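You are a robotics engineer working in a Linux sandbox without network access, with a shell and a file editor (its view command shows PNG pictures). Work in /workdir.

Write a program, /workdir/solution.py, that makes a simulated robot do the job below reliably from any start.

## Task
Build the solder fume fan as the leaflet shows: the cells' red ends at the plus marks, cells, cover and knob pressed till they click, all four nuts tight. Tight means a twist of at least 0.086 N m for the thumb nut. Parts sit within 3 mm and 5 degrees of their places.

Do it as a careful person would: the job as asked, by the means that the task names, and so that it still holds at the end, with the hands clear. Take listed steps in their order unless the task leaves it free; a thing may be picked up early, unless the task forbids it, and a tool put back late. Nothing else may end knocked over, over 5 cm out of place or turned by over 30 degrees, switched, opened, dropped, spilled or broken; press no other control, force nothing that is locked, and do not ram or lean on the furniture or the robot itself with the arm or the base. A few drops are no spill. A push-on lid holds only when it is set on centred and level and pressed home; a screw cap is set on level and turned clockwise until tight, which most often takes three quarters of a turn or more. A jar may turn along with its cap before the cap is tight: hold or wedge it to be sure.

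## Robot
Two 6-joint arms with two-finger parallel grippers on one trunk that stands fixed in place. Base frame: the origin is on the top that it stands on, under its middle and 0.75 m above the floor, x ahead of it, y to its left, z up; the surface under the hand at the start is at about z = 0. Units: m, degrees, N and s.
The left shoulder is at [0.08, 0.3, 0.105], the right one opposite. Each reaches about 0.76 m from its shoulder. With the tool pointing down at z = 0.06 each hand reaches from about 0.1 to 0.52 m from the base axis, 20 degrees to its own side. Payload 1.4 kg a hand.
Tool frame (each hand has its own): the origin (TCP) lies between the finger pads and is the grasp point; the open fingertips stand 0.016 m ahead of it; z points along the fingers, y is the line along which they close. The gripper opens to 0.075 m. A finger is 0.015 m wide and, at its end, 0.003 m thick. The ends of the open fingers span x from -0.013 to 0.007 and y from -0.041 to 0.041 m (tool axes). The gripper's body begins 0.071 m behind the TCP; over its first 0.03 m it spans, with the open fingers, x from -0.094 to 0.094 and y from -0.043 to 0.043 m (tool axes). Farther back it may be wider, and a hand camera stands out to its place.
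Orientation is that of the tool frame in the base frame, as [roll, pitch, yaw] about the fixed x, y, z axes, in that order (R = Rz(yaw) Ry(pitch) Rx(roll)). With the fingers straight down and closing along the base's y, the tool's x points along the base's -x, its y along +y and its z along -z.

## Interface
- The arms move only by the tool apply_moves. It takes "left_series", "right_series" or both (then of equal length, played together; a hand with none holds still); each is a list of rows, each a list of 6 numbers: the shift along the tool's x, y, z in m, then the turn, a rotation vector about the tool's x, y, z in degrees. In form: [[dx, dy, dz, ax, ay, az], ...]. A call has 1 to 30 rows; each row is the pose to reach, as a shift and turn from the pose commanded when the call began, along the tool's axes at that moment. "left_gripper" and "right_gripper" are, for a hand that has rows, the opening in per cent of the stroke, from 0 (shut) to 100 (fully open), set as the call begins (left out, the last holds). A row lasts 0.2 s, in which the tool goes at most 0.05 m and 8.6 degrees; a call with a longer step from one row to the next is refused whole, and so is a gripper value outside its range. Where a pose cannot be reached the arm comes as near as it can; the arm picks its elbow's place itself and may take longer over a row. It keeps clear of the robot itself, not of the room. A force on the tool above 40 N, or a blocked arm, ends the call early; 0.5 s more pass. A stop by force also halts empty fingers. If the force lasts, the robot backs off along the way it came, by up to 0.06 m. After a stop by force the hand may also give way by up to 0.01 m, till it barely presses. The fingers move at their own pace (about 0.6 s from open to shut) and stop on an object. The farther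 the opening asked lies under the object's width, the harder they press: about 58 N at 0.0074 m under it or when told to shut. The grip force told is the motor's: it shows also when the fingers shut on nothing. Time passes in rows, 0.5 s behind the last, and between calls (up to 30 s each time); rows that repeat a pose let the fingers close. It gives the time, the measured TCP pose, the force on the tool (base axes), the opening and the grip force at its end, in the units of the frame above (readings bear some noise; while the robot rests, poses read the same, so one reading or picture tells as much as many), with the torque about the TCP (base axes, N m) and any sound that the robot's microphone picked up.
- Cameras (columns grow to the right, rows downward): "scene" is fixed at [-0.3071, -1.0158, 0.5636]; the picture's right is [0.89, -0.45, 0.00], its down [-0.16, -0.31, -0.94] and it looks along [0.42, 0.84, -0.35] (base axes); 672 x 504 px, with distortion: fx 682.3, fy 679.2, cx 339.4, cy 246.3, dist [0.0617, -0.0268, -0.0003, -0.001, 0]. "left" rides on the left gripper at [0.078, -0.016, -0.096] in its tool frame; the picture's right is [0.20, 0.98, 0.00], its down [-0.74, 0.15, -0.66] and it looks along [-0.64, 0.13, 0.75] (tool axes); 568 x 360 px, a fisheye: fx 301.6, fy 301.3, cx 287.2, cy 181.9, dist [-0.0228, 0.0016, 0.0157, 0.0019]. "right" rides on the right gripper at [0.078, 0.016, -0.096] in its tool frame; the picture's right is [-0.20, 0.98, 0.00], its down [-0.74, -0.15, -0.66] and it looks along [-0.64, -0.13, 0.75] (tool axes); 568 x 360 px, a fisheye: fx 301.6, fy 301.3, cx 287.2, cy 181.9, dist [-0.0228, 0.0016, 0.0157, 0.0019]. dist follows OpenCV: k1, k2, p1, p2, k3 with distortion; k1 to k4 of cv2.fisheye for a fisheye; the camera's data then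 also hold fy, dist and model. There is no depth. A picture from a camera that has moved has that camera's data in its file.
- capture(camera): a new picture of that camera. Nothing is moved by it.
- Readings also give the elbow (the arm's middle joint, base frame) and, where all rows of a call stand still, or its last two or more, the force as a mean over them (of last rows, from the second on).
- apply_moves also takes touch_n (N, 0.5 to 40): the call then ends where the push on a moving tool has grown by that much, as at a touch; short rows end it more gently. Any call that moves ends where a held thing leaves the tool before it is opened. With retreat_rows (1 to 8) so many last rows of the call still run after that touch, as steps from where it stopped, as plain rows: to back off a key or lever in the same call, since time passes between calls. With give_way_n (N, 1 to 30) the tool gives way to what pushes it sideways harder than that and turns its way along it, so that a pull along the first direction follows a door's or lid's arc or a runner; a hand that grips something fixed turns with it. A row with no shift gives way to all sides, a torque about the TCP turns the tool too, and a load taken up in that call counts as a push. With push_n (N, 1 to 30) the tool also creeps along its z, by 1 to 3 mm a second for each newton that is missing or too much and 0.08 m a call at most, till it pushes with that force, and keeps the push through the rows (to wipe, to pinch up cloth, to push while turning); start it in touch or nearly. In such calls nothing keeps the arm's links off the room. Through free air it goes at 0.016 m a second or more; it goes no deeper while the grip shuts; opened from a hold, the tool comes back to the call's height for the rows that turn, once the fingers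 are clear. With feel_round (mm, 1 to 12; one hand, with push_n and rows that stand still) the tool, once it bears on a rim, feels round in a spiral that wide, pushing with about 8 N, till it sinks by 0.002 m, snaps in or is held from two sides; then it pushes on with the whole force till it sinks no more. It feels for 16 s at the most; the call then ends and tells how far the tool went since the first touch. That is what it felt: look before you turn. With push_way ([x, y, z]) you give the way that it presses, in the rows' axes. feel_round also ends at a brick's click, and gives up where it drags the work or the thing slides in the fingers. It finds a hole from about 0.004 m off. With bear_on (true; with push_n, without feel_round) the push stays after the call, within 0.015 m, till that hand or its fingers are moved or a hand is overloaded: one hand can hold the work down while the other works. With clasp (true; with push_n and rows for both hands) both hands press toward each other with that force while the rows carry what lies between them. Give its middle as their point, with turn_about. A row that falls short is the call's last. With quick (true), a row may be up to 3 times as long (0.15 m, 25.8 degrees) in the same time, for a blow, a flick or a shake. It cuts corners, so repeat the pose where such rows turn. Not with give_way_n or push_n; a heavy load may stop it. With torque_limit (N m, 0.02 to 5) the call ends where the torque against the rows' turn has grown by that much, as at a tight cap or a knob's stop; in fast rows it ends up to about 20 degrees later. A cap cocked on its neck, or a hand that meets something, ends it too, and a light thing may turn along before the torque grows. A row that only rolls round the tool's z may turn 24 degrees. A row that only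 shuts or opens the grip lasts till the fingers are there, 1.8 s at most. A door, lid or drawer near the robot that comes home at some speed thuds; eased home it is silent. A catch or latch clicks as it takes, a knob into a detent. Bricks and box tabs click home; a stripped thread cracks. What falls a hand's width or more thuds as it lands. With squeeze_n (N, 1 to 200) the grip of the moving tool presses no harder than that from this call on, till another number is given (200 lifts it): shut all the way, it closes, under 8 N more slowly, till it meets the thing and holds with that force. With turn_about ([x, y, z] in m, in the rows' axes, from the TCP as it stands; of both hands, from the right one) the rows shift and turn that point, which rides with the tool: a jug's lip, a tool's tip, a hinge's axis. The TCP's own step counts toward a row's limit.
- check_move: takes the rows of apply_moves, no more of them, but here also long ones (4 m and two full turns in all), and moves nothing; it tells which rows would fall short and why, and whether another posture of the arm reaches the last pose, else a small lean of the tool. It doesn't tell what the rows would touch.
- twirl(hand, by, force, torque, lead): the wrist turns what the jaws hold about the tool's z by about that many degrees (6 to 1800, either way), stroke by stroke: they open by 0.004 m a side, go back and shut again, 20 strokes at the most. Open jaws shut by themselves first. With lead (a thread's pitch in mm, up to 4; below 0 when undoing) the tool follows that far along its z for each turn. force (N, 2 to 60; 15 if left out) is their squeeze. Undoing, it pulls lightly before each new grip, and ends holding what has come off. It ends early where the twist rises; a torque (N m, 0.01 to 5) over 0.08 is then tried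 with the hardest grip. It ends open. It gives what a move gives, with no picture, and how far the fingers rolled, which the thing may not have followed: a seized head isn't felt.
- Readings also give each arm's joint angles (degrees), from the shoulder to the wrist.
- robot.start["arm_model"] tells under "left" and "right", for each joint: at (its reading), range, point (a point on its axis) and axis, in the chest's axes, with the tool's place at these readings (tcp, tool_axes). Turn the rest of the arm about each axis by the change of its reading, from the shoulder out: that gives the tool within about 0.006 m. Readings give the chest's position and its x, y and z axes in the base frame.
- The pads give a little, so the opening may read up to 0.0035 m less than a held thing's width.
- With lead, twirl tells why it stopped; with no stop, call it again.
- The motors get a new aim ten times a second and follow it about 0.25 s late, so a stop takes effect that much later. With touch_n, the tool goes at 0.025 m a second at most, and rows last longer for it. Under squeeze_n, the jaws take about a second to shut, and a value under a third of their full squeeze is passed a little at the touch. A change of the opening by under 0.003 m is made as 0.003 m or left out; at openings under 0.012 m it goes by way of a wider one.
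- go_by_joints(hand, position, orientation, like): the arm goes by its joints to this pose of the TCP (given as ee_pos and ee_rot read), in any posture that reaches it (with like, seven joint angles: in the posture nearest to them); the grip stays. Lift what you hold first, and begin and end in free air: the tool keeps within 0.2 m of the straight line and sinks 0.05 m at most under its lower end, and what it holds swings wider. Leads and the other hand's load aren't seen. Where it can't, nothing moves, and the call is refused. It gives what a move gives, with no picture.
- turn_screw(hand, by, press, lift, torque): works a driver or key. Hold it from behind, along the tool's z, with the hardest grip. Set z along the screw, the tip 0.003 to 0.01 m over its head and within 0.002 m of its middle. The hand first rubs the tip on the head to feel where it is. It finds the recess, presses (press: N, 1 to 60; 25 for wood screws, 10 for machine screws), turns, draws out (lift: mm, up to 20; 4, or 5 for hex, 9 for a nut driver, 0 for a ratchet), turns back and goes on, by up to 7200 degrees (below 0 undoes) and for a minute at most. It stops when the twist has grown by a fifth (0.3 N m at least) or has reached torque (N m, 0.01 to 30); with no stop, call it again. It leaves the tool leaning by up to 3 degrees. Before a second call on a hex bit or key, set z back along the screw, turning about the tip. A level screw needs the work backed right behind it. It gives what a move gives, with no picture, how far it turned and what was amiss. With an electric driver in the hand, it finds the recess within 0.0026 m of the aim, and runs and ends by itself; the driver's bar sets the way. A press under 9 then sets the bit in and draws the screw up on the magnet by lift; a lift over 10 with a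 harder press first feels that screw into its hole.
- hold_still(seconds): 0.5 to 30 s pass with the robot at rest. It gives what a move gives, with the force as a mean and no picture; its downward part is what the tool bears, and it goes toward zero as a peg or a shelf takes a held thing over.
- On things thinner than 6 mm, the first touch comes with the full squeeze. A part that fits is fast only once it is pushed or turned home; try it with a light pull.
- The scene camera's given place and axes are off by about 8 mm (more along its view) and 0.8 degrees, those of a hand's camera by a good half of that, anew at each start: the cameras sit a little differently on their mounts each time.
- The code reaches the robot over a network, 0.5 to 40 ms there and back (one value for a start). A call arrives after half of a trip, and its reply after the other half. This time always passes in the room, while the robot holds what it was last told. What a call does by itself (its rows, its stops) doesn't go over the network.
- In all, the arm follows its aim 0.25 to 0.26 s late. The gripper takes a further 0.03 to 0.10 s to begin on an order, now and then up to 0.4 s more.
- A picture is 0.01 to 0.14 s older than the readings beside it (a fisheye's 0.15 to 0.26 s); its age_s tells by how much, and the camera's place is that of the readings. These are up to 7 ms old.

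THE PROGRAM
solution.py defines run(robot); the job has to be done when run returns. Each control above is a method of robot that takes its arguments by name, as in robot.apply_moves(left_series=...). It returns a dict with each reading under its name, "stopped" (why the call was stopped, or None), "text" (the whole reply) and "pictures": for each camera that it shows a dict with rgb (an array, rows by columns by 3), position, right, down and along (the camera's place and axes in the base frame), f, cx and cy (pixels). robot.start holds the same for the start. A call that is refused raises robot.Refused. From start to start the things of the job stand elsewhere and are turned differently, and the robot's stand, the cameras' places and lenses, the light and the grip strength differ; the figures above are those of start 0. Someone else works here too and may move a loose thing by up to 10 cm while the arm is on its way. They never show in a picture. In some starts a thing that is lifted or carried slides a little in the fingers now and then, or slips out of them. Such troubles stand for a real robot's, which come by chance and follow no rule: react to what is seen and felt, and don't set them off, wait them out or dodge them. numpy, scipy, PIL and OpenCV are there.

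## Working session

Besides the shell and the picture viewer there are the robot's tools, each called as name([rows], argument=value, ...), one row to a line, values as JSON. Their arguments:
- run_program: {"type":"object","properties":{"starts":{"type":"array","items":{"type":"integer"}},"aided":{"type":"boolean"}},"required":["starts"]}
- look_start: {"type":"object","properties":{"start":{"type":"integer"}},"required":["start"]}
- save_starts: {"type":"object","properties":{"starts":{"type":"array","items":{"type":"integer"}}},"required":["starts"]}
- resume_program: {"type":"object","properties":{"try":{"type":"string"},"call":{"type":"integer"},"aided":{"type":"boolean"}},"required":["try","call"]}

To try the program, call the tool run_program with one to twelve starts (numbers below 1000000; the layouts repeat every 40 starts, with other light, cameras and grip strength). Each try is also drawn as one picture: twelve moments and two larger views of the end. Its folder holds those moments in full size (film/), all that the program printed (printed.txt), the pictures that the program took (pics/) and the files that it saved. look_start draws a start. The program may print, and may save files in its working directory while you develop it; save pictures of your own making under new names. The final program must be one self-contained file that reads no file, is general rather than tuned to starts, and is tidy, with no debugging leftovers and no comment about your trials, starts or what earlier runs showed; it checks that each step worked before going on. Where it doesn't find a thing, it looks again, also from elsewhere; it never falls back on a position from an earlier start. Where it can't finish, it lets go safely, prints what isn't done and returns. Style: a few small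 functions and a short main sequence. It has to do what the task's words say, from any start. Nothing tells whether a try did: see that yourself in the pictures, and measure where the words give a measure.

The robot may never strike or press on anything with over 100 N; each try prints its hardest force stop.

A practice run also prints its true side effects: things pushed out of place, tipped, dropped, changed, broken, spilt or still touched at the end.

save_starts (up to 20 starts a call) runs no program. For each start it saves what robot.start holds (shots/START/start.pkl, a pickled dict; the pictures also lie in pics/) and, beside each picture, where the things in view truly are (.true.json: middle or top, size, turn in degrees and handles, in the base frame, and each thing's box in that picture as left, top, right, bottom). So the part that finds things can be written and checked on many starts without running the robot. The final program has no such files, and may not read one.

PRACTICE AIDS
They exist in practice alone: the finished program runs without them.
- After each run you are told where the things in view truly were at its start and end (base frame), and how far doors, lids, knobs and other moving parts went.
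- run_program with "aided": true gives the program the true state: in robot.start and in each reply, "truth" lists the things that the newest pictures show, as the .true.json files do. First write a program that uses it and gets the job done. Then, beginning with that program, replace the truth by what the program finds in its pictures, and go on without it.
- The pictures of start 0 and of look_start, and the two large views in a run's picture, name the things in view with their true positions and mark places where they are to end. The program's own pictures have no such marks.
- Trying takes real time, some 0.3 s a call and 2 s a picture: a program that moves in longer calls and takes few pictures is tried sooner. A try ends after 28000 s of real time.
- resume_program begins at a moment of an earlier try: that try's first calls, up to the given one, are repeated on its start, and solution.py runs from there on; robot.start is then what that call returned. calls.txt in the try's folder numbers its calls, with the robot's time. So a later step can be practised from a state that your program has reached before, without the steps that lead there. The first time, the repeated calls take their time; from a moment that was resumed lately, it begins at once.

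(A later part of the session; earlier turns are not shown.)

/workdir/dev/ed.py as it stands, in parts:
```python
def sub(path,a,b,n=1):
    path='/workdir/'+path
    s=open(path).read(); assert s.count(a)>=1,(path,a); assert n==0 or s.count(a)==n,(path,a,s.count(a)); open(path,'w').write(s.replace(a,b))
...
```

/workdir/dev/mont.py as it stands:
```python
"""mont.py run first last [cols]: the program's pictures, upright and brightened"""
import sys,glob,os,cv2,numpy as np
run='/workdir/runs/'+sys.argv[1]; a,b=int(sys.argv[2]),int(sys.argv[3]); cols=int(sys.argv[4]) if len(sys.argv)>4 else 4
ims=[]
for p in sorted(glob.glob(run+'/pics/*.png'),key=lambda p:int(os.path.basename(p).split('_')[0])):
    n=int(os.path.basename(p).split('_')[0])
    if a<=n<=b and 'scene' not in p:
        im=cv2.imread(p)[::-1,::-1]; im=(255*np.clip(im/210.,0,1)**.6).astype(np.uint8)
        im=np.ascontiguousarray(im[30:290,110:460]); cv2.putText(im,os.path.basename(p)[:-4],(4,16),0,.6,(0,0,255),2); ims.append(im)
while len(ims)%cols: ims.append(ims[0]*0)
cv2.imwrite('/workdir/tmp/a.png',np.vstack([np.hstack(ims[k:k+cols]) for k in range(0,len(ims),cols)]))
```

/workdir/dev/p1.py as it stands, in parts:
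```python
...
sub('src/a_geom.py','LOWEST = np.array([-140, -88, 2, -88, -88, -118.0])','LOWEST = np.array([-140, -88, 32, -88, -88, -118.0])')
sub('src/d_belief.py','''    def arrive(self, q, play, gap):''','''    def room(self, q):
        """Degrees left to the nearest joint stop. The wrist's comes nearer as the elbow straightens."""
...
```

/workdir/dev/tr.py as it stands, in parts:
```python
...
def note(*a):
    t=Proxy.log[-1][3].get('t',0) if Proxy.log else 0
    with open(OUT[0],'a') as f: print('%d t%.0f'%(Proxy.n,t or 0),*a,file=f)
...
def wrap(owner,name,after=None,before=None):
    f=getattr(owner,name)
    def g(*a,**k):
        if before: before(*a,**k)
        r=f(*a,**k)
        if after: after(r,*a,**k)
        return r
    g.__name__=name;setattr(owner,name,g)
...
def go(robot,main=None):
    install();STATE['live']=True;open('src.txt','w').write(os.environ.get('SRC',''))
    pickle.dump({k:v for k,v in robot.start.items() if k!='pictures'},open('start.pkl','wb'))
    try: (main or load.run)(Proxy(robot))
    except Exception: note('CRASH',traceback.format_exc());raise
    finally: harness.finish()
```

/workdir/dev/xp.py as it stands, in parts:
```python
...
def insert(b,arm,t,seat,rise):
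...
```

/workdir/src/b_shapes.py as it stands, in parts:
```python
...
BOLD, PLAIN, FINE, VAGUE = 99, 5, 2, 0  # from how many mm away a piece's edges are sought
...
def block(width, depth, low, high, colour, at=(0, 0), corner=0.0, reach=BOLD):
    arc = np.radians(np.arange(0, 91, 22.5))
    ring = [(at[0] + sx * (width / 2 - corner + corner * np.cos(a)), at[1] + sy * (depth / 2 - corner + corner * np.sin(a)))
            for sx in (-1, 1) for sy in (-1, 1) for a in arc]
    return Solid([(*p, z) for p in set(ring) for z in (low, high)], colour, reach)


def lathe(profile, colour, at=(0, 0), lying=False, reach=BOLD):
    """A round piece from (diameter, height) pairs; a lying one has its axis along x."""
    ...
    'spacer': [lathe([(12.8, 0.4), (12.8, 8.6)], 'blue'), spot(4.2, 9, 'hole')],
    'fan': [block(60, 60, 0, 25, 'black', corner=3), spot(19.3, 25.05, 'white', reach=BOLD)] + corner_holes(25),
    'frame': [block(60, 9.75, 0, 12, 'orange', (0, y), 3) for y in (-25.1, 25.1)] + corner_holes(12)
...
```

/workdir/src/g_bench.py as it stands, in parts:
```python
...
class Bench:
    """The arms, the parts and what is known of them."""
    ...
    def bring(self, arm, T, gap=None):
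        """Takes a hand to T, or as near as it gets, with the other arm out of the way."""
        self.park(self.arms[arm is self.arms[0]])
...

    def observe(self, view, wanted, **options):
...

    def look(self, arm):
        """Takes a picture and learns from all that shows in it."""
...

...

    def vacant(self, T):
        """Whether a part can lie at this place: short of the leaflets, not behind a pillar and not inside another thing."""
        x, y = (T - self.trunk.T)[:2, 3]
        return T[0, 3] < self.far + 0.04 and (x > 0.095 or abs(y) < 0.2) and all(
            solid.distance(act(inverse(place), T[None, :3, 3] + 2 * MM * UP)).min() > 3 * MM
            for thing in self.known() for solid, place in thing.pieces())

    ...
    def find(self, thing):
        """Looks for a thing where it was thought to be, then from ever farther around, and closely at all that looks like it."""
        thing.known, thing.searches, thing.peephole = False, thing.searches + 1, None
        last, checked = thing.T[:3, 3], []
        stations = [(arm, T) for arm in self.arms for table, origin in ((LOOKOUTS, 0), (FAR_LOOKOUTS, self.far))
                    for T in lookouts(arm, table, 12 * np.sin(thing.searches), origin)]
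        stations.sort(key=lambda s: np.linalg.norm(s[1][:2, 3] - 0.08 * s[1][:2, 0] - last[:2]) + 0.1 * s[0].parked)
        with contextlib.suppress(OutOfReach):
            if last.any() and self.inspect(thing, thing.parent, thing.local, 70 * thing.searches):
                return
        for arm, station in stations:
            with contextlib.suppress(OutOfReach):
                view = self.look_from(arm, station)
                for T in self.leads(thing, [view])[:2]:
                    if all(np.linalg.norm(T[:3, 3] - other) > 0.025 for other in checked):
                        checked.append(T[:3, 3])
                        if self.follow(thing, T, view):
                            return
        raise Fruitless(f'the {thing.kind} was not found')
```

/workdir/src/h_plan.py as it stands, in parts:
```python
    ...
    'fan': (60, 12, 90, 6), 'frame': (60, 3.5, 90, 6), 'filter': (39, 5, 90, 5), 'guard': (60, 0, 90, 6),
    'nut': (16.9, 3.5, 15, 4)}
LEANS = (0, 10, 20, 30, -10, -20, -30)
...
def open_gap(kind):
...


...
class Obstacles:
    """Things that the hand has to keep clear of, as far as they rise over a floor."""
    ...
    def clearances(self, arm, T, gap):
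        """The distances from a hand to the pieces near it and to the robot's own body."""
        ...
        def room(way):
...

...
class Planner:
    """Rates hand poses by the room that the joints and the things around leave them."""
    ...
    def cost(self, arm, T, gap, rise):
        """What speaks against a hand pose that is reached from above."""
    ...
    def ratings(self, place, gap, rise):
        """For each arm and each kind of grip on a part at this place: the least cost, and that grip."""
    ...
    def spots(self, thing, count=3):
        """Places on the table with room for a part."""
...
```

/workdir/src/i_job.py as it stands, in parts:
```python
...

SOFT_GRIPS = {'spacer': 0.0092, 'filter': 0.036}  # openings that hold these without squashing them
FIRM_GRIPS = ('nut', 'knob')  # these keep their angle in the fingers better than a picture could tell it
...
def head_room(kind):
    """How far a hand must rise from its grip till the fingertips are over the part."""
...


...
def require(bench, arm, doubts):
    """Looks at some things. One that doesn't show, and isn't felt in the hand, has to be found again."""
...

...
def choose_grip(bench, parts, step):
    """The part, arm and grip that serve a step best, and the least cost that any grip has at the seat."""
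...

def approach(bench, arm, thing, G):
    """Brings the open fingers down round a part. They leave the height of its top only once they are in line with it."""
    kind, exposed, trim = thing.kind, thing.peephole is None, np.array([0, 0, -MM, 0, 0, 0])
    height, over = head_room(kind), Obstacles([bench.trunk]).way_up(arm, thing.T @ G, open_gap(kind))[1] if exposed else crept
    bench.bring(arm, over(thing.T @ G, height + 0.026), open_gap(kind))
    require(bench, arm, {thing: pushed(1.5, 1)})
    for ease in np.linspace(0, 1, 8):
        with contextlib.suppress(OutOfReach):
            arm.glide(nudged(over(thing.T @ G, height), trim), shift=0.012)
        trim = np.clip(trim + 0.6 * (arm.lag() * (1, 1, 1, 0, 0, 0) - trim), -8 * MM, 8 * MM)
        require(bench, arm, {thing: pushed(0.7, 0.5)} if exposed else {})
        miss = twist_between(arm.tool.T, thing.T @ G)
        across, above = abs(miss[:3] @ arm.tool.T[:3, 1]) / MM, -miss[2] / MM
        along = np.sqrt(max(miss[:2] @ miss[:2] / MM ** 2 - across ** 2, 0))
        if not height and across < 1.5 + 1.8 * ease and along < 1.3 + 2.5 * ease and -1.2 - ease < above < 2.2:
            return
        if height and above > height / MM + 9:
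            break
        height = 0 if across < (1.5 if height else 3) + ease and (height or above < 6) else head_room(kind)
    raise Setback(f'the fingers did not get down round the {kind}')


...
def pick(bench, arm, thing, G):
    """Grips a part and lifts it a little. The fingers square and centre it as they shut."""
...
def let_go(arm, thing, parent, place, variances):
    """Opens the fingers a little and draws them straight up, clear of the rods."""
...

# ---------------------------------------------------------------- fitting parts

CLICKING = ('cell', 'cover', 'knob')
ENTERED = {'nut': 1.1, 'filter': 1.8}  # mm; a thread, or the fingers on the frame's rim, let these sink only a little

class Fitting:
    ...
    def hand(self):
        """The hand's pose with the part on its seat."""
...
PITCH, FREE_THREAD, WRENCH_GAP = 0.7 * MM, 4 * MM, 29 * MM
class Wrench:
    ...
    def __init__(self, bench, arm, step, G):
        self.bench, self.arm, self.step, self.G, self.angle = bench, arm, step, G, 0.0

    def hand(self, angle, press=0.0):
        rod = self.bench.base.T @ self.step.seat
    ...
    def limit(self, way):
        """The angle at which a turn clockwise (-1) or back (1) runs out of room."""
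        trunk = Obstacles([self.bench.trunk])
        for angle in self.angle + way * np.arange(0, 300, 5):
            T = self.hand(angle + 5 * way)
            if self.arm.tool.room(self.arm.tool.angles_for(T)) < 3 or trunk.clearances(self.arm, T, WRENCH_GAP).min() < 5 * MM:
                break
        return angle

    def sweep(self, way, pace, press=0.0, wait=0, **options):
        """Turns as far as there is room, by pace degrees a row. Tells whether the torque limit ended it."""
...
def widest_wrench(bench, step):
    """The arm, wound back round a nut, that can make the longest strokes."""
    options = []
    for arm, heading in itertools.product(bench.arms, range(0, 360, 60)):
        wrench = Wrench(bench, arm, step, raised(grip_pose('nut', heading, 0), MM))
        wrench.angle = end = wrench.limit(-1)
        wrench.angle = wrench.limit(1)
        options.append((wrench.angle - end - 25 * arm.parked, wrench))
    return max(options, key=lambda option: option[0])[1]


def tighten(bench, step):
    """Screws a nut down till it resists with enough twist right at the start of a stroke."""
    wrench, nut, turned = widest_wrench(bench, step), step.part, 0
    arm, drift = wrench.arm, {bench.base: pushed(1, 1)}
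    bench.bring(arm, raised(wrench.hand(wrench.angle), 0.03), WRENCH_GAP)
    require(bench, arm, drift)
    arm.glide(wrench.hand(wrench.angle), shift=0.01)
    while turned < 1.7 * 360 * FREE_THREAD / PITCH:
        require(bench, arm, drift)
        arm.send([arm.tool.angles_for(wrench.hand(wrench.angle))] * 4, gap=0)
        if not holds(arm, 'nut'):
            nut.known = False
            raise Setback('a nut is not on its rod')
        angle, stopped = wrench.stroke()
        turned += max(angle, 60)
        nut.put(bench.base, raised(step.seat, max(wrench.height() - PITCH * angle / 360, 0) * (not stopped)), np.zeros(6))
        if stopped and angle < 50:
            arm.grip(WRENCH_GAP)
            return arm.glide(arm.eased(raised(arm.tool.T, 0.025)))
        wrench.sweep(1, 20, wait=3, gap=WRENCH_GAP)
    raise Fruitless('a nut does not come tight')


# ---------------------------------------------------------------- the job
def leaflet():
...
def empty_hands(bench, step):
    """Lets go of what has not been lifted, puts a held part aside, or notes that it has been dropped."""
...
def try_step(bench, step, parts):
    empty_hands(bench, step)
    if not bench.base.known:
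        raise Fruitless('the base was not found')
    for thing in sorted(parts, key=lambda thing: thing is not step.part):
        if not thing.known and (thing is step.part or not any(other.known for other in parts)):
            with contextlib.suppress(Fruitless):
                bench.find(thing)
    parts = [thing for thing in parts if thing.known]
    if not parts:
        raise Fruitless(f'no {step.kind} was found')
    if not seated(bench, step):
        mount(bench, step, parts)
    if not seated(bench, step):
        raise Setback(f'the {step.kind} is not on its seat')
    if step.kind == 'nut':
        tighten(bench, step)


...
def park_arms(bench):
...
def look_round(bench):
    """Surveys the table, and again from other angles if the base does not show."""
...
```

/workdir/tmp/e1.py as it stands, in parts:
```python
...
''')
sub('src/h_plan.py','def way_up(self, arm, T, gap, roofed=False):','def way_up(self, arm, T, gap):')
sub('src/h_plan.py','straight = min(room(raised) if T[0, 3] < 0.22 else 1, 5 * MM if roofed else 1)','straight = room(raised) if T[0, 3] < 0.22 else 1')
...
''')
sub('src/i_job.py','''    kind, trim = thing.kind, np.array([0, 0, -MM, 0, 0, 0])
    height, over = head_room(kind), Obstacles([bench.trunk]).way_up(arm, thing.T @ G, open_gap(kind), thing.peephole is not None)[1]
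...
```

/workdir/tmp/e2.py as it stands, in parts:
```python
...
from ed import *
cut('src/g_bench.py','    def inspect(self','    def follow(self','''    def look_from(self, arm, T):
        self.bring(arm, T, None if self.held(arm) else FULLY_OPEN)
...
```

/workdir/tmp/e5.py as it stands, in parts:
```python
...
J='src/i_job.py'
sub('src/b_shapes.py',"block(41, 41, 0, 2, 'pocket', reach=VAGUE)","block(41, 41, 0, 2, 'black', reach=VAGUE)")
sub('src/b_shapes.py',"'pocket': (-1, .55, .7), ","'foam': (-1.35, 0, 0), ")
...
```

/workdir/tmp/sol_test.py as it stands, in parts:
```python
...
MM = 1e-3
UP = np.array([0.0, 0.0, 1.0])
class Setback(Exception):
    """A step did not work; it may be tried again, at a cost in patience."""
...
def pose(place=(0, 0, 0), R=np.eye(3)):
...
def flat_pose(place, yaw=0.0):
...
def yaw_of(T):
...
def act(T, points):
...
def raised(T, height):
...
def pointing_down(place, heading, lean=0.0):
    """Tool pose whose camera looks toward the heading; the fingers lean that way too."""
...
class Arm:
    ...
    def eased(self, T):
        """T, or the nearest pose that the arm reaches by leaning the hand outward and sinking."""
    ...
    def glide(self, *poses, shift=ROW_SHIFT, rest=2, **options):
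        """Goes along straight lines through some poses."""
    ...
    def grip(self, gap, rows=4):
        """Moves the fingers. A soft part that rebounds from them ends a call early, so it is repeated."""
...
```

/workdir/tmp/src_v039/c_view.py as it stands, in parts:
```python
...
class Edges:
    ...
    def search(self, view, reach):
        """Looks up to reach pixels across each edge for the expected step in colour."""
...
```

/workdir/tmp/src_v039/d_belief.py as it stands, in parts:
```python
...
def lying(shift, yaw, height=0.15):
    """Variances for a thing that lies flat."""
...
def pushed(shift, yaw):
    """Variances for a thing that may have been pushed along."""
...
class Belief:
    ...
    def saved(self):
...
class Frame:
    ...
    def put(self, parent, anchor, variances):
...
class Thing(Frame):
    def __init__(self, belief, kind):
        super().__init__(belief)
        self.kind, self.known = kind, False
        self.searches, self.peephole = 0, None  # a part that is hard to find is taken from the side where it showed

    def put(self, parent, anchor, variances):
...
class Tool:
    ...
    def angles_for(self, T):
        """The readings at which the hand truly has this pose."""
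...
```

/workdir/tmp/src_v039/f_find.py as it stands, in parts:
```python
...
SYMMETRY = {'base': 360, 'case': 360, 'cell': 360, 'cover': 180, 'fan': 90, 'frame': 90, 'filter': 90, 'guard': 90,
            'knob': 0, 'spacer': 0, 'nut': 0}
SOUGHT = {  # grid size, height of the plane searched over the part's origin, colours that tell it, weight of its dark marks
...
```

View /workdir/tmp/a.png

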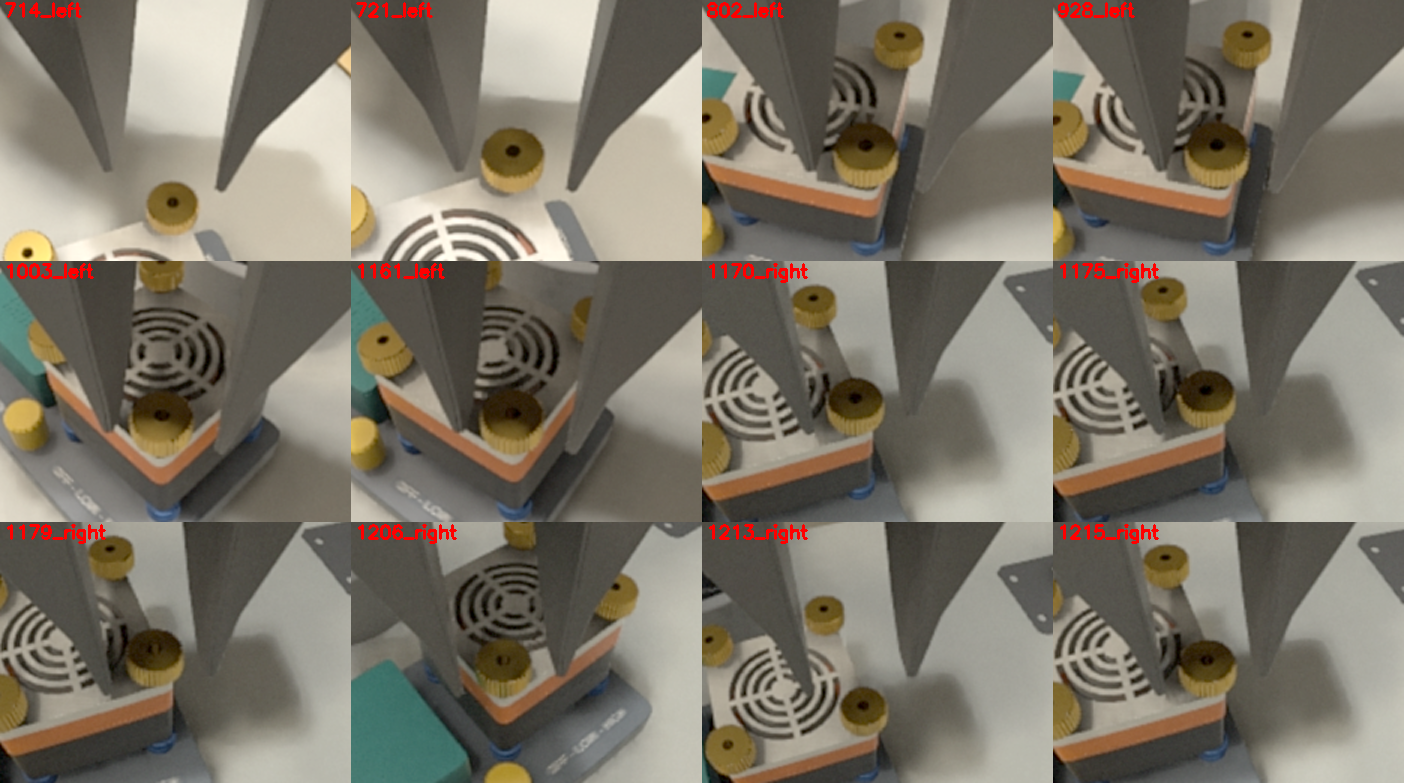

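```bash
cd /workdir; ls runs/040_start447/pics/*.png | sed 's/.*\///;s/.png//;s/_left/L/;s/_right/R/' | sort -n | awk '$1+0>44 && $1+0<560' | tr '\n' ' '; python dev/mont.py 040_start447 176 420 10; python -c "
import cv2;im=cv2.imread('tmp/a.png');cv2.imwrite('tmp/a.png',cv2.resize(im,None,fx=.52,fy=.52,interpolation=cv2.INTER_AREA))"
```

```text
047L 049L 051L 054L 056L 063L 067L 070L 073L 075L 077L 079L 085L 087L 096L 100L 102L 105L 107L 111L 114L 122L 127R 129R 131R 133R 138R 140R 142R 144R 154R 158R 160R 162R 164R 166R 171R 173R 175R 177R 180R 183R 193R 198L 200L 203L 205L 209L 211L 213L 216L 224L 228L 230L 232L 234L 240L 247R 252L 254L 259R 263L 265L 267L 270L 283R 285R 287R 289R 291R 295R 299R 302R 304R 308R 312L 315L 317L 321L 325L 327L 329L 338L 342R 344R 347R 350R 355R 358R 360R 362R 365R 369R 371R 373R 376R 378R 387R 390R 392R 394R 396R 400R 402R 404R 413R 417L 419L 421L 423L 425L 430L 432L 434L 441L 445R 447R 449R 451R 456R 458R 460R 462R 464R 470R 473R 475R 477R 479R 484R 486R 488R 490R 495R 499L 501L 503L 505L 509L 511L 514L 520L 524R 526R 528R 530R 534R 536R 539R 547R 549R 553R 557R 
```

View /workdir/tmp/a.png

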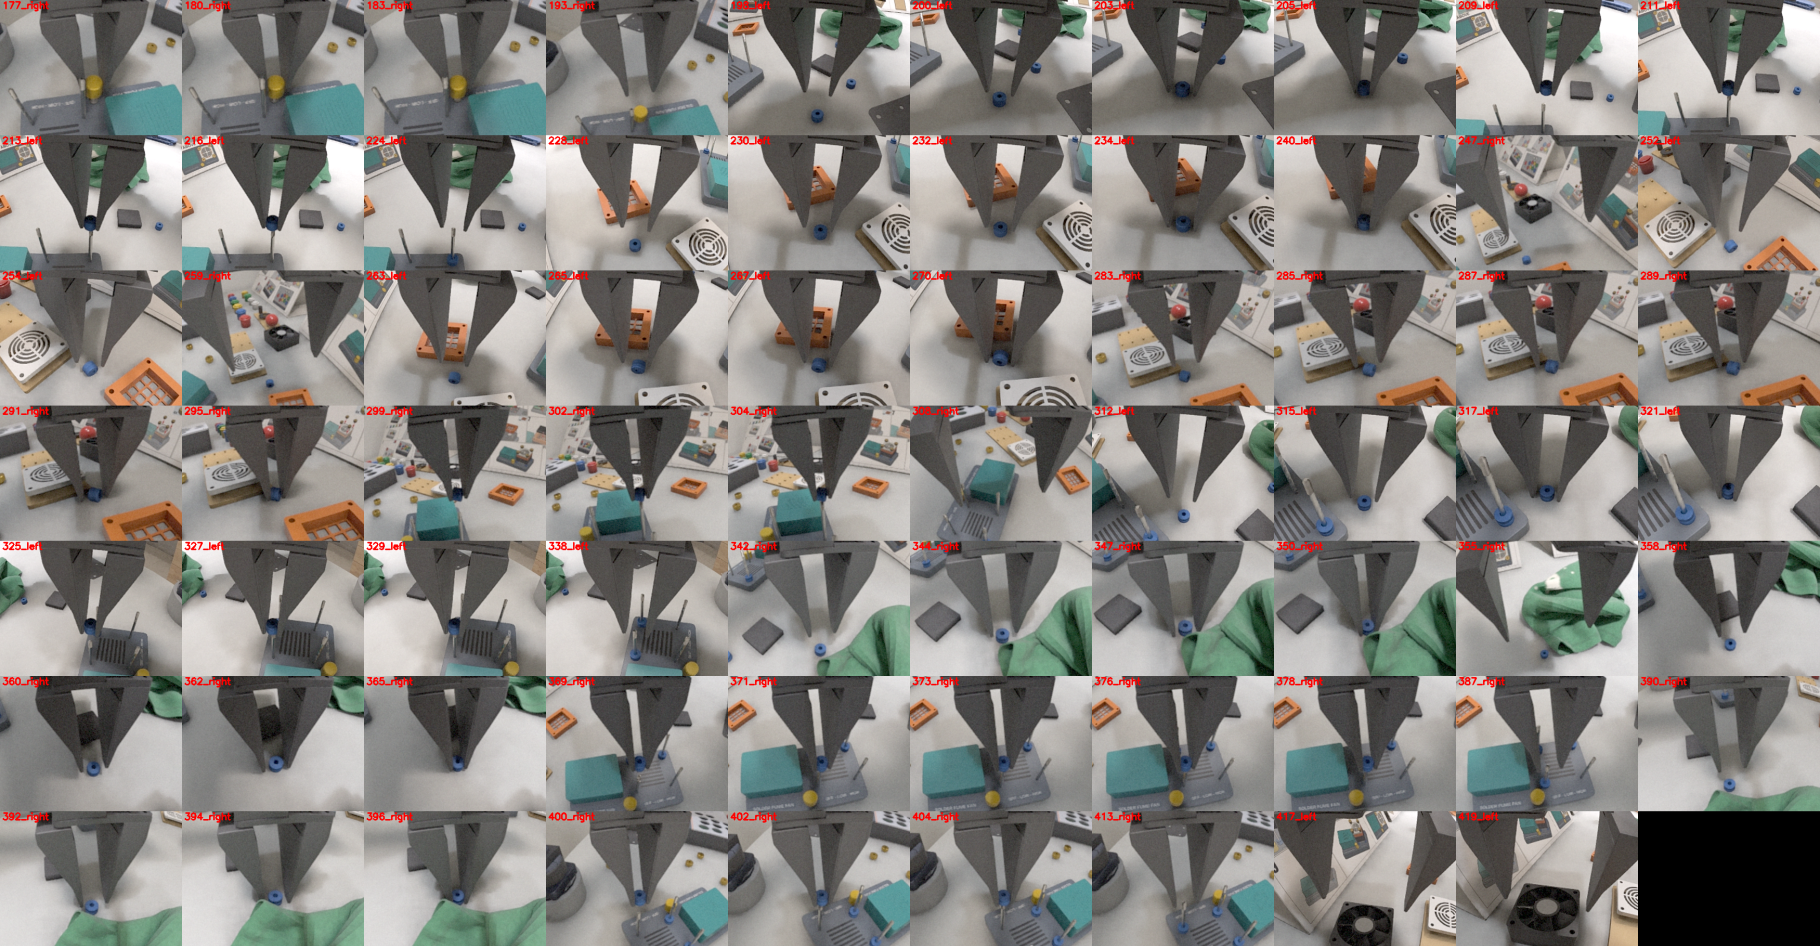

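```bash
cd /workdir; python - <<'EOF'
import sys; sys.path.insert(0,'dev')
from ed import sub
sub('src/b_shapes.py', """    'fan': [block(60, 60, 0, 25,""", """    'toppled spacer': [lathe([(12.8, -4.1), (12.8, 4.1)], 'blue', (0, 6.4), lying=True),
                       lathe([(4.2, -4.4), (4.2, 4.4)], 'hole', (0, 6.4), lying=True, reach=FINE)],
    'fan': [block(60, 60, 0, 25,""")
sub('src/f_find.py', """            'knob': 0, 'spacer': 0, 'nut': 0}""", """            'knob': 0, 'spacer': 0, 'toppled spacer': 180, 'nut': 0}""")
sub('src/h_plan.py', """    'nut': (16.9, 3.5, 15, 4)}""", """    'nut': (16.9, 3.5, 15, 4), 'toppled spacer': (12.8, 1.5, 180, 3.5)}""")
sub('src/i_job.py', """SOFT_GRIPS = {'spacer': 0.0092, 'filter': 0.036}  # openings""", """SOFT_GRIPS = {'spacer': 0.0092, 'toppled spacer': 0.0092, 'filter': 0.036}  # openings""")
sub('src/d_belief.py', """        self.kind, self.known = kind, False
""", """        self.kind, self.known, self.strayed = kind, False, False
""")
sub('src/g_bench.py', """        thing.known, thing.searches, thing.peephole = False, thing.searches + 1, None
""", """        thing.known, thing.strayed, thing.searches, thing.peephole = False, True, thing.searches + 1, None
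""")
sub('src/g_bench.py', """    def vacant(self, T):
""", """    def trial(self, thing, kind, yaw, view):
        \"\"\"How well a thing would fit a picture as another kind that lies there, and its pose as such.\"\"\"
        before = *self.belief.saved(), thing.kind, thing.parent, thing.anchor
        thing.kind = kind
        thing.put(None, flat_pose(thing.T[:3, 3] * (1, 1, 0), yaw), lying(2, 12))
        self.observe(view, [thing], least=-1)
        result = view.scores[thing][0], thing.T
        self.belief.x, self.belief.P, thing.kind, thing.parent, thing.anchor = before
        return result

    def vacant(self, T):
""")
sub('src/i_job.py', """def approach(bench, arm, thing, G):
""", """def require_upright(bench, arm, spacer):
    \"\"\"Looks closely at a spacer, and notes it if it lies on its side.\"\"\"
    view = arm.view()
    score, T = max((bench.trial(spacer, 'toppled spacer', yaw, view) for yaw in range(0, 180, 20)), key=lambda fit: fit[0])
    if score > max(bench.trial(spacer, 'spacer', 0, view)[0] + 0.08, 0.6):
        spacer.kind = 'toppled spacer'
        spacer.put(None, T, lying(2, 6))
        raise Setback('a spacer lies on its side')


def approach(bench, arm, thing, G):
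""")
sub('src/i_job.py', """    require(bench, arm, {thing: pushed(1.5, 1)})
""", """    if kind == 'spacer' and thing.strayed and exposed and not thing.parent:
        require_upright(bench, arm, thing)
    require(bench, arm, {thing: pushed(1.5, 1)})
""")
sub('src/i_job.py', """

# ---------------------------------------------------------------- fitting parts
""", """

def stand_up(bench, spacer):
    \"\"\"Takes a toppled spacer with the fingers leaning one way and sets it down with them leaning the other way.\"\"\"
    planner, gap, centre = Planner(bench, spacer), open_gap(spacer.kind), 6.4 * MM * UP
    try:
        grips = planner.ratings(spacer.T, gap, head_room(spacer.kind))
        (arm, lean, _), (_, G) = min(grips.items(), key=lambda grip: grip[1][0] + 1e3 * (abs(grip[0][1]) < 20))
        pick(bench, arm, spacer, G)
        ends = [(pointing_down(spot + centre, heading, -32 * np.sign(lean)) @ pose(-act(spacer.local, centre)), spot)
                for spot in planner.spots(spacer) for heading in range(0, 360, 30)]
        T, spot = min(ends, key=lambda end: planner.cost(arm, end[0], gap, 0.02))
        bench.bring(arm, raised(T, 0.02))
        bench.look(arm)
        arm.glide(arm.eased(raised(T, -MM)), shift=0.008)
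        let_go(arm, spacer, None, flat_pose(act(spacer.T, centre) * (1, 1, 0)), lying(3, 0))
    finally:
        spacer.kind = 'spacer'


# ---------------------------------------------------------------- fitting parts
""")
sub('src/i_job.py', """        ends = [(pointing_down(spot + centre, heading, -32 * np.sign(lean)) @ pose(-act(spacer.local, centre)), spot)
                for spot in planner.spots(spacer) for heading in range(0, 360, 30)]
        T, spot = min(ends, key=lambda end: planner.cost(arm, end[0], gap, 0.02))
""", """        T = min((pointing_down(spot + centre, heading, -32 * np.sign(lean)) @ pose(-act(spacer.local, centre))
                 for spot in planner.spots(spacer) for heading in range(0, 360, 30)),
                key=lambda T: planner.cost(arm, T, gap, 0.02))
""")
sub('src/i_job.py', """    for thing in sorted(parts, key=lambda thing: thing is not step.part):
""", """    for thing in sorted(parts, key=lambda thing: thing is not step.part):
        if thing.kind == 'toppled spacer':
            stand_up(bench, thing)
""")
# wrench
sub('src/i_job.py', """        self.bench, self.arm, self.step, self.G, self.angle = bench, arm, step, G, 0.0
""", """        self.bench, self.arm, self.step, self.G, self.angle = bench, arm, step, G, 0.0
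        self.span = None  # the angles between which the strokes are planned to run
""")
sub('src/i_job.py', """        \"\"\"The angle at which a turn clockwise (-1) or back (1) runs out of room.\"\"\"
        trunk = Obstacles([self.bench.trunk])
        for angle in self.angle + way * np.arange(0, 300, 5):
            T = self.hand(angle + 5 * way)
            if self.arm.tool.room(self.arm.tool.angles_for(T)) < 3 or trunk.clearances(self.arm, T, WRENCH_GAP).min() < 5 * MM:
                break
        return angle
""", """        \"\"\"The angle at which a turn clockwise (-1) or back (1) runs out of room. A planned span may lose some of its margin.\"\"\"
        trunk, tool, margin = Obstacles([self.bench.trunk]), self.arm.tool, 1.5 if self.span else 3
        for angle in self.angle + way * np.arange(0, 300, 5):
            T = self.hand(angle + 5 * way)
            if min(tool.room(tool.angles_for(T)), trunk.clearances(self.arm, T, WRENCH_GAP).min() / MM - 2) < margin:
                break
        return np.clip(angle, *self.span) if self.span else angle
""")
sub('src/i_job.py', """        wrench.angle = wrench.limit(1)
        options.append(""", """        wrench.angle = wrench.limit(1)
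        wrench.span = end, wrench.angle
        options.append(""")
sub('src/i_job.py', """            return arm.glide(arm.eased(raised(arm.tool.T, 0.025)))
        wrench.sweep(1, 20, wait=3, gap=WRENCH_GAP)
""", """            return arm.glide(arm.eased(raised(arm.tool.T, 0.025)))
        wrench.sweep(1, 20, wait=3, gap=WRENCH_GAP)
        if not stopped and angle < np.ptp(wrench.span) / 2:
            raise Setback('the strokes have run out of room')
""")
EOF
bash dev/build.sh tmp/sol_test.py
cat > dev/t_topple.py <<'EOF'
"""topples each spacer on purpose and lets the program stand it up"""
import load,tr
from load import *
from tr import note
def topple(bench,sp):
    planner=Planner(bench,sp);gap=open_gap('spacer');centre=4.5*MM*UP
    grips=planner.ratings(sp.T,gap,head_room('spacer'))
    (arm,lean,_),(_,G)=min(grips.items(),key=lambda g:g[1][0]+1e3*(g[0][1]!=-30))
    pick(bench,arm,sp,G);rs=np.random.RandomState(int(abs(G[0,0])*1e4+sp.T[0,3]*1e4))
    T=min((pointing_down(spot+9*MM*UP,h,42)@pose(-act(sp.local,centre)) for spot in planner.spots(sp) for h in range(0,360,30)),key=lambda T:planner.cost(arm,T,gap,.02)+2*rs.rand())
    bench.bring(arm,raised(T,.02));arm.glide(arm.eased(T),shift=.008)
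    let_go(arm,sp,None,flat_pose(sp.T[:3,3]*(1,1,0)),lying(3,0));sp.known=False
def main(robot):
    tr.wrap(Bench,'trial',lambda r,b,t,k,y,v:note('     trial',k,y,'%.2f/%d yaw %.0f'%(r[0],v.scores[t][1],yaw_of(r[1]))))
    bench=Bench(robot);look_round(bench);step=leaflet()[4]
    for sp in [t for t in bench.things if t.kind=='spacer' and t.known][:3]:
        try:
            note('=== topple');sp.strayed=True;topple(bench,sp)
        except Setback as e: note('!! topple',e);empty_hands(bench,step)
        for k in range(4):
            try:
                empty_hands(bench,step)
                if sp.kind=='toppled spacer': note('=== stand');stand_up(bench,sp)
                if not sp.known: bench.find(sp)
                thing,arm,G,_=choose_grip(bench,[sp],step)
                bench.bring(arm,raised(sp.T@G,.037),open_gap('spacer'));note('=== check');require_upright(bench,arm,sp);note('=== upright');break
            except Setback as e: note('!!',e)
    park_arms(bench)
EOF
d=/workdir/tmp/snap_$(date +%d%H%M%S); cp -r src $d
cat > solution.py <<E
import sys,os; sys.path.insert(0,'/workdir/dev'); os.environ['SRC']='$d'
import tr,t_topple
def run(robot): tr.go(robot,t_topple.main)
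E
cat dev/load.py | head -20; cd dev; SRC=$d python -c "import t_topple"
```

```text
1815 tmp/sol_test.py
import glob,os,pickle,json,time,sys
os.environ.setdefault('OMP_NUM_THREADS','1');os.environ.setdefault('OPENBLAS_NUM_THREADS','1')
for _f in sorted(glob.glob(os.environ.get('SRC','/workdir/src')+'/*.py')): exec(compile(open(_f).read(),_f,'exec'))
np.set_printoptions(linewidth=200,suppress=True,precision=2)
def show(view,pix=(),good=None,sc=2,crop=None):
    im=(255*np.clip(view.rgb[:,:,::-1]/210.,0,1)**0.65).astype(np.uint8)
    im=cv2.resize(im,None,fx=sc,fy=sc,interpolation=cv2.INTER_CUBIC)
    for i,uv in enumerate(pix):
        cv2.circle(im,tuple((((uv+.5)*sc-.5)*16).astype(int).tolist()),14,(0,255,0) if good is None or good[i] else (255,0,255),-1,cv2.LINE_AA,4)
    im=np.ascontiguousarray(im[::-1,::-1])
    if crop: im=im[int(crop[1]*sc):int(crop[3]*sc),int(crop[0]*sc):int(crop[2]*sc)]
    return im
def tile(ims,cols,name='/workdir/tmp/a.png'):
    ims=list(ims)
    H=max(i.shape[0] for i in ims);W=max(i.shape[1] for i in ims)
    ims=[np.pad(i,((0,H-i.shape[0]),(0,W-i.shape[1]),(0,0))) for i in ims]
    while len(ims)%cols: ims.append(ims[0]*0)
    cv2.imwrite(name,np.vstack([np.hstack(ims[i:i+cols]) for i in range(0,len(ims),cols)]))
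KIND={'fume fan base':'base','rubber spacer':'spacer','square fan':'fan','filter frame':'frame','carbon filter':'filter','fan guard':'guard','round cell':'cell','thumb nut':'nut','cell cover':'cover'}
def kind_of(t): return KIND.get(t['name'],'knob' if 'knob' in t['name'] else None)
```

run_program(starts=[444,447], aided=true)

```text
start 444: the program ran to its end; ended at 337 s after 173 calls; force stops 0; side effects: none; picture: runs/041_start444/film.png
truly, at the start (base frame, m): fume fan base middle [0.252, 0.0, 0.037], turned -90.0 degrees; rubber spacer middle [0.151, -0.013, 0.005], turned 155.0 degrees; rubber spacer middle [0.174, 0.041, 0.005], turned 168.0 degrees; rubber spacer middle [0.149, -0.101, 0.005], turned 40.0 degrees; rubber spacer middle [0.196, -0.114, 0.005], turned 98.0 degrees; square fan middle [0.458, 0.088, 0.013], turned -81.0 degrees; filter frame middle [0.461, -0.004, 0.006], turned -83.0 degrees; carbon filter middle [0.459, -0.141, 0.005], turned -19.0 degrees; fan guard middle [0.372, 0.044, 0.016], turned -85.0 degrees; round cell middle [0.345, 0.14, 0.014], turned -85.0 degrees; round cell middle [0.383, 0.144, 0.014], turned 95.0 degrees; thumb nut middle [0.126, 0.028, 0.006], turned -103.0 degrees; thumb nut middle [0.146, 0.103, 0.006], turned -82.0 degrees; thumb nut middle [0.179, 0.159, 0.006], turned -65.0 degrees; thumb nut middle [0.243, 0.149, 0.006], turned -73.0 degrees; cell cover middle [0.365, -0.17, 0.012], turned -109.0 degrees
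truly, at the end (base frame, m): fume fan base middle [0.252, 0.0, 0.037], turned -90.0 degrees; rubber spacer middle [0.151, -0.013, 0.005], turned 155.0 degrees; rubber spacer middle [0.283, -0.13, 0.005], turned -69.0 degrees; rubber spacer middle [0.34, -0.026, 0.005], turned 171.0 degrees; rubber spacer middle [0.247, -0.121, 0.005], turned -158.0 degrees; square fan middle [0.458, 0.088, 0.013], turned -81.0 degrees; filter frame middle [0.461, -0.004, 0.006], turned -83.0 degrees; carbon filter middle [0.459, -0.141, 0.005], turned -19.0 degrees; fan guard middle [0.372, 0.044, 0.016], turned -85.0 degrees; round cell middle [0.345, 0.14, 0.014], turned -85.0 degrees; round cell middle [0.383, 0.144, 0.014], turned 95.0 degrees; thumb nut middle [0.126, 0.028, 0.006], turned -103.0 degrees; thumb nut middle [0.146, 0.103, 0.006], turned -82.0 degrees; thumb nut middle [0.179, 0.159, 0.006], turned -65.0 degrees; thumb nut middle [0.243, 0.149, 0.006], turned -73.0 degrees; cell cover middle [0.365, -0.17, 0.012], turned -109.0 degrees

start 447: the program ran to its end; ended at 347 s after 171 calls; force stops 0; side effects: none; picture: runs/041_start447/film.png
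truly, at the start (base frame, m): fume fan base middle [0.216, -0.004, 0.037], turned -138.0 degrees; rubber spacer middle [0.101, -0.141, 0.005], turned -22.0 degrees; rubber spacer middle [0.249, -0.232, 0.005], turned -104.0 degrees; rubber spacer middle [0.425, 0.022, 0.005], turned -165.0 degrees; rubber spacer middle [0.139, -0.201, 0.005], turned 80.0 degrees; square fan middle [0.465, 0.128, 0.013], turned -80.0 degrees; filter frame middle [0.404, -0.047, 0.006], turned -102.0 degrees; carbon filter middle [0.191, -0.186, 0.005], turned -58.0 degrees; fan guard middle [0.365, 0.073, 0.016], turned -90.0 degrees; round cell middle [0.346, 0.171, 0.014], turned -90.0 degrees; round cell middle [0.384, 0.171, 0.014], turned 90.0 degrees; thumb nut middle [0.061, 0.101, 0.006], turned 161.0 degrees; thumb nut middle [0.22, 0.154, 0.006], turned -93.0 degrees; thumb nut middle [0.249, 0.195, 0.006], turned -68.0 degrees; thumb nut middle [0.3, 0.121, 0.006], turned -59.0 degrees; cell cover middle [0.414, -0.168, 0.012], turned -56.0 degrees
truly, at the end (base frame, m): fume fan base middle [0.216, -0.004, 0.037], turned -138.0 degrees; rubber spacer middle [0.22, 0.105, 0.005], turned 7.0 degrees; rubber spacer middle [0.249, -0.232, 0.005], turned -104.0 degrees; rubber spacer middle [0.267, -0.13, 0.005], turned -81.0 degrees; rubber spacer middle [0.228, -0.109, 0.005], turned -53.0 degrees; square fan middle [0.465, 0.128, 0.013], turned -80.0 degrees; filter frame middle [0.404, -0.047, 0.006], turned -102.0 degrees; carbon filter middle [0.191, -0.186, 0.005], turned -58.0 degrees; fan guard middle [0.365, 0.073, 0.016], turned -90.0 degrees; round cell middle [0.346, 0.171, 0.014], turned -90.0 degrees; round cell middle [0.384, 0.171, 0.014], turned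 90.0 degrees; thumb nut middle [0.061, 0.101, 0.006], turned 161.0 degrees; thumb nut middle [0.22, 0.154, 0.006], turned -93.0 degrees; thumb nut middle [0.249, 0.195, 0.006], turned -68.0 degrees; thumb nut middle [0.3, 0.121, 0.006], turned -59.0 degrees; cell cover middle [0.414, -0.168, 0.012], turned -56.0 degrees
```

```bash
cd /workdir; for r in runs/041_*; do echo "#### $r"; python - $r <<'EOF'
import sys,re
L=open(sys.argv[1]+'/notes.txt').read().splitlines(); tr=[]
for l in L:
    if 'trial' in l:
        m=re.search(r'trial (.*) (\d+) ([\d.]+)/(\d+) yaw (-?\d+)',l); tr.append(m.groups())
        if m[1]=='spacer': print(l.split()[0],'   trials',' '.join('%s@%s'%(t[2][1:],t[4]) for t in tr[:-1]),'| upright',m[3],m[4]); tr=[]
    elif any(k in l for k in ('===','!!','CRASH','Error','line ','found','grip ','heard')): print(l[:130])
EOF
done
```

```text
#### runs/041_start444
36 t55 === topple
38    trials .36@1 .33@25 .43@40 .43@57 .38@73 .34@97 .34@116 .27@140 .33@161 | upright 0.79 32
45 t100    grip 9.2 -> 10.5 10N
51 t111    grip 17.8 -> 17.5 0N
55 t0  found spacer at[ 277.8 -121.1   -0. ]0
57 t125 === check
58    trials .57@-10 .38@4 .31@39 .80@87 .80@89 .81@90 .79@94 .47@144 .54@161 | upright 0.47 44
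58 t0 !! a spacer lies on its side
58 t0 === stand
66 t139    grip 9.2 -> 10.6 8N
74 t153    grip 17.8 -> 17.6 0N
77 t163 === check
78    trials .63@-5 .41@18 .34@42 .41@76 .62@81 .37@110 .38@128 .47@142 .58@157 | upright 0.99 45
78 t0 === upright
78 t0 === topple
83    trials .34@-1 .39@17 .31@42 .34@61 .42@79 .33@98 .33@118 .39@135 .40@160 | upright 0.78 43
90 t186    grip 9.2 -> 10.6 9N
96 t198    grip 17.8 -> 17.6 0N
106 t0  found spacer at[ 244.5 -121.7   -0. ]0
108 t224 === check
109    trials .82@-0 .83@1 .81@5 .42@58 .54@95 .51@107 .52@114 .75@171 .82@177 | upright 0.50 44
109 t0 !! a spacer lies on its side
109 t0 === stand
119 t236    grip 9.2 -> 10.4 11N
126 t247    grip 17.8 -> 17.4 0N
129 t255 === check
130    trials .55@-5 .41@15 .40@34 .42@54 .59@86 .50@107 .41@121 .47@137 .46@162 | upright 0.97 44
130 t0 === upright
130 t0 === topple
133    trials .41@2 .44@20 .44@40 .44@59 .43@75 .35@96 .36@120 .39@142 .42@161 | upright 0.87 39
139 t273    grip 9.2 -> 10.6 11N
145 t285    grip 17.8 -> 17.6 0N
149 t0  found spacer at[ 320.9 -109.8   -0. ]0
151 t297 === check
152    trials .46@-8 .41@18 .86@59 .87@60 .87@61 .37@96 .43@131 .42@141 .49@167 | upright 0.50 44
152 t0 !! a spacer lies on its side
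152 t0 === stand
160 t310    grip 9.2 -> 10.6 9N
167 t323    grip 17.8 -> 17.6 0N
170 t332 === check
171    trials .46@-7 .39@20 .27@51 .53@62 .47@96 .46@109 .50@119 .52@141 .29@152 | upright 0.98 45
171 t0 === upright
#### runs/041_start447
36 t55 === topple
38    trials .58@-2 .47@20 .45@40 .44@54 .28@79 .27@100 .32@124 .41@145 .62@164 | upright 0.80 33
44 t97    grip 9.2 -> 10.4 8N
50 t108    grip 17.8 -> 17.6 0N
58 t120    grip 75.0 -> 75.2 0N
59 t0  found spacer at[280.1 -75.    0. ]-0
61 t129 === check
62    trials .50@2 .42@24 .33@39 .51@76 .86@87 .93@95 .47@103 .40@143 .31@167 | upright 0.45 43
62 t0 !! a spacer lies on its side
62 t0 === stand
70 t142    grip 9.2 -> 10.4 10N
77 t154    grip 17.8 -> 17.2 0N
80 t164 === check
81    trials .59@2 .59@8 .46@43 .38@58 .58@89 .35@109 .40@122 .49@146 .56@162 | upright 0.96 43
81 t0 === upright
81 t0 === topple
85    trials .76@-2 .37@21 .36@40 .32@58 .40@80 .38@102 .34@121 .40@141 .82@164 | upright 0.91 40
91 t182    grip 9.2 -> 10.8 8N
97 t195    grip 17.8 -> 17.6 0N
102 t0  found spacer at[ 277.  -130.6   -0. ]0
104 t214 === check
105    trials .86@1 .77@5 .58@36 .55@63 .62@73 .49@83 .40@114 .82@177 .86@179 | upright 0.48 44
105 t0 !! a spacer lies on its side
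105 t0 === stand
113 t226    grip 9.2 -> 10.4 11N
120 t237    grip 17.8 -> 17.2 0N
123 t248 === check
124    trials .58@1 .65@17 .68@37 .53@54 .38@85 .51@114 .62@119 .40@148 .47@165 | upright 0.99 44
124 t0 === upright
124 t0 === topple
129    trials .40@-4 .32@16 .35@39 .34@64 .31@78 .37@99 .38@120 .41@142 .41@163 | upright 0.92 40
135 t271    grip 9.2 -> 10.8 7N
141 t283    grip 17.8 -> 17.6 0N
146 t0  found spacer at[317.3  79.5   0. ]0
148 t301 === check
149    trials .50@11 .72@35 .72@39 .67@46 .42@76 .77@117 .79@119 .79@120 .31@172 | upright 0.50 44
149 t0 !! a spacer lies on its side
149 t0 === stand
158 t319    grip 9.2 -> 10.8 7N
165 t330    grip 17.8 -> 17.6 0N
168 t342 === check
169    trials .12@-1 .29@44 .60@52 .49@67 .46@76 .49@94 .55@119 .73@143 .74@149 | upright 0.98 45
169 t0 === upright
```

```bash
cd /workdir; sed -i "s/bench.trial(spacer, 'spacer', 0, view)\[0\] + 0.08, 0.6)/bench.trial(spacer, 'spacer', 0, view)[0] + 0.12, 0.6)/" src/i_job.py; grep -n "0.12, 0.6" src/i_job.py; cat dev/t_dry.py | cut -c1-260
```

```text
66:    if score > max(bench.trial(spacer, 'spacer', 0, view)[0] + 0.12, 0.6):
"""kinematic dry run: no pictures, perfect arm"""
import load
from load import *
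import traceback;VERB=os.environ.get('V')
class Dry:
    Refused=KeyError
    def __init__(s):
        s.start=dict(FakeRobot.start);s.r=dict(s.start);s.T={k:read_pose(s.r,k) for k in PIL};s.t=0;s.n=0;s.b=None;s.kind=None;s.minroom=1;s.tight=set();s.pics=0
    def apply_moves(s,**kw):
        side='left' if 'left_series' in kw else 'right';rows=np.array(kw[side+'_series']);k=3 if kw.get('quick') else 1;assert 1<=len(rows)<=30
        P=[pose()]+[pose(r[:3],Rotation.from_rotvec(r[3:],degrees=True).as_matrix()) for r in rows]
        for A,B in zip(P,P[1:]):
            t=twist_between(A,B)
            assert np.linalg.norm(t[:3])<=.05*k and np.degrees(np.linalg.norm(t[3:]))<=8.6*k,('step',t)
        arm=s.b.arms[side=='right']
        for B in P[1:]:
            q=arm_angles(inverse(arm.pillar)@s.T[side]@B);assert arm.tool.room(q)>-3,q
            T=arm.tool.pose_at(q)
            if T[0,3]<.24:
                c=Obstacles([s.b.trunk]).clearances(arm,T,round(min(kw.get(side+'_gripper',arm.tool.gap/.00075)*.00075,.075),3));s.minroom=min(s.minroom,c.min())
                if c.min()<0 and VERB: print(s.kind,side,[f.name for f in traceback.extract_stack()[-7:-2]],T[:3,3]*1e3,q,c*1e3)
        stop=False
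        if 'torque_limit' in kw and s.step.part.parent is s.b.base:
            s.strokes.append(np.abs(rows[-1,3:]).max());stop=s.step.part in s.tight or sum(s.strokes)>2300
            if stop: s.tight.add(s.step.part);P=P[:1]
        s.T[side]=s.T[side]@P[-1];s.t+=.2*len(rows)+.5;s.n+=1
        r=s.r;r[side+'_ee_pos']=s.T[side][:3,3];r[side+'_ee_rot']=Rotation.from_matrix(s.T[side][:3,:3]).as_euler('xyz',degrees=True)
        if side+'_gripper' in kw:
            g=kw[side+'_gripper']*.00075;w=(GRIPS[s.kind][0]-1.2)*MM if s.kind else 0
            r[side+'_finger_gap']=max(g,w);r[side+'_grasp_force']=10*(g<w)
        r['stopped']=None;r['heard']='snap'
        if stop: r['stopped']='torque'
        return r
def one(s):
    r=Dry();b=Bench(r);r.b=b;out=[];t0=time.process_time()
    b.trunk.put(None,pose(),np.zeros(6))
    for t in truth_of(s):
        th=[x for x in b.things if x.kind==kind_of(t) and not x.known]
        if th: th[0].put(None,true_pose(t),np.zeros(6))
    for k,t in enumerate(b.things):
        if not t.known: t.put(None,flat_pose((*next(Planner(b,t).spots(t))[:2],LEVELS.get(t.kind,(0,))[-1]*MM)),np.zeros(6))
    b.far=max(act(T,so.points)[:,0].max() for t in b.known() for so,T in t.pieces())
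    def sight(arm,d): r.pics+=1;return []
    b.sight=sight;steps=leaflet();log=[]
    load.print=lambda m:log.append(m+'@'+','.join(x.name for x in traceback.extract_tb(sys.exception().__traceback__)[2:]))
    cg=load.choose_grip
    def choose(bench,parts,step):
        thing,arm,G,ideal=o=cg(bench,parts,step);c=Planner(bench,thing).cost(arm,thing.T@G,open_gap(thing.kind),head_room(thing.kind))
        out.append('%s%s%d %.0f/%.0f'%(step.kind[:2],arm.side[0].upper(),round((180-tilt_of(G))/10*-np.sign(G[2,0])),c,ideal)) if c>2.5 or ideal>2.5 or tilt_of(G)<165 else 0;return o
    load.choose_grip=choose
    ff=load.Fitting.finish
    def fin(self):
        if self.thing.kind=='nut': self.move(3.4*MM);self.height=lambda:3.4*MM
        ff(self)
    load.Fitting.finish=fin
    try:
        for st in steps+steps[-4:]:
            r.kind=st.kind;r.step=st;r.strokes=[];carry_out(b,st,steps)
            if len(r.strokes)>1: out.append('[%d]'%r.strokes[0])
    except Setback as e: log.append('GIVE UP '+str(e))
    load.choose_grip=cg;load.Fitting.finish=ff
    return '%2d t%d n%d p%d cpu%d room%.0f '%(s,r.t,r.n,r.pics,time.process_time()-t0,r.minroom*1e3)+' '.join(out)+' '+' '.join(dict.fromkeys(log))
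if __name__=='__main__':
    import multiprocessing as mp
    cv2.setNumThreads(1)
    with mp.Pool(2) as p:
        for r in p.imap(one,[int(a) for a in sys.argv[1:]] or range(40)): print(r,flush=True)
```

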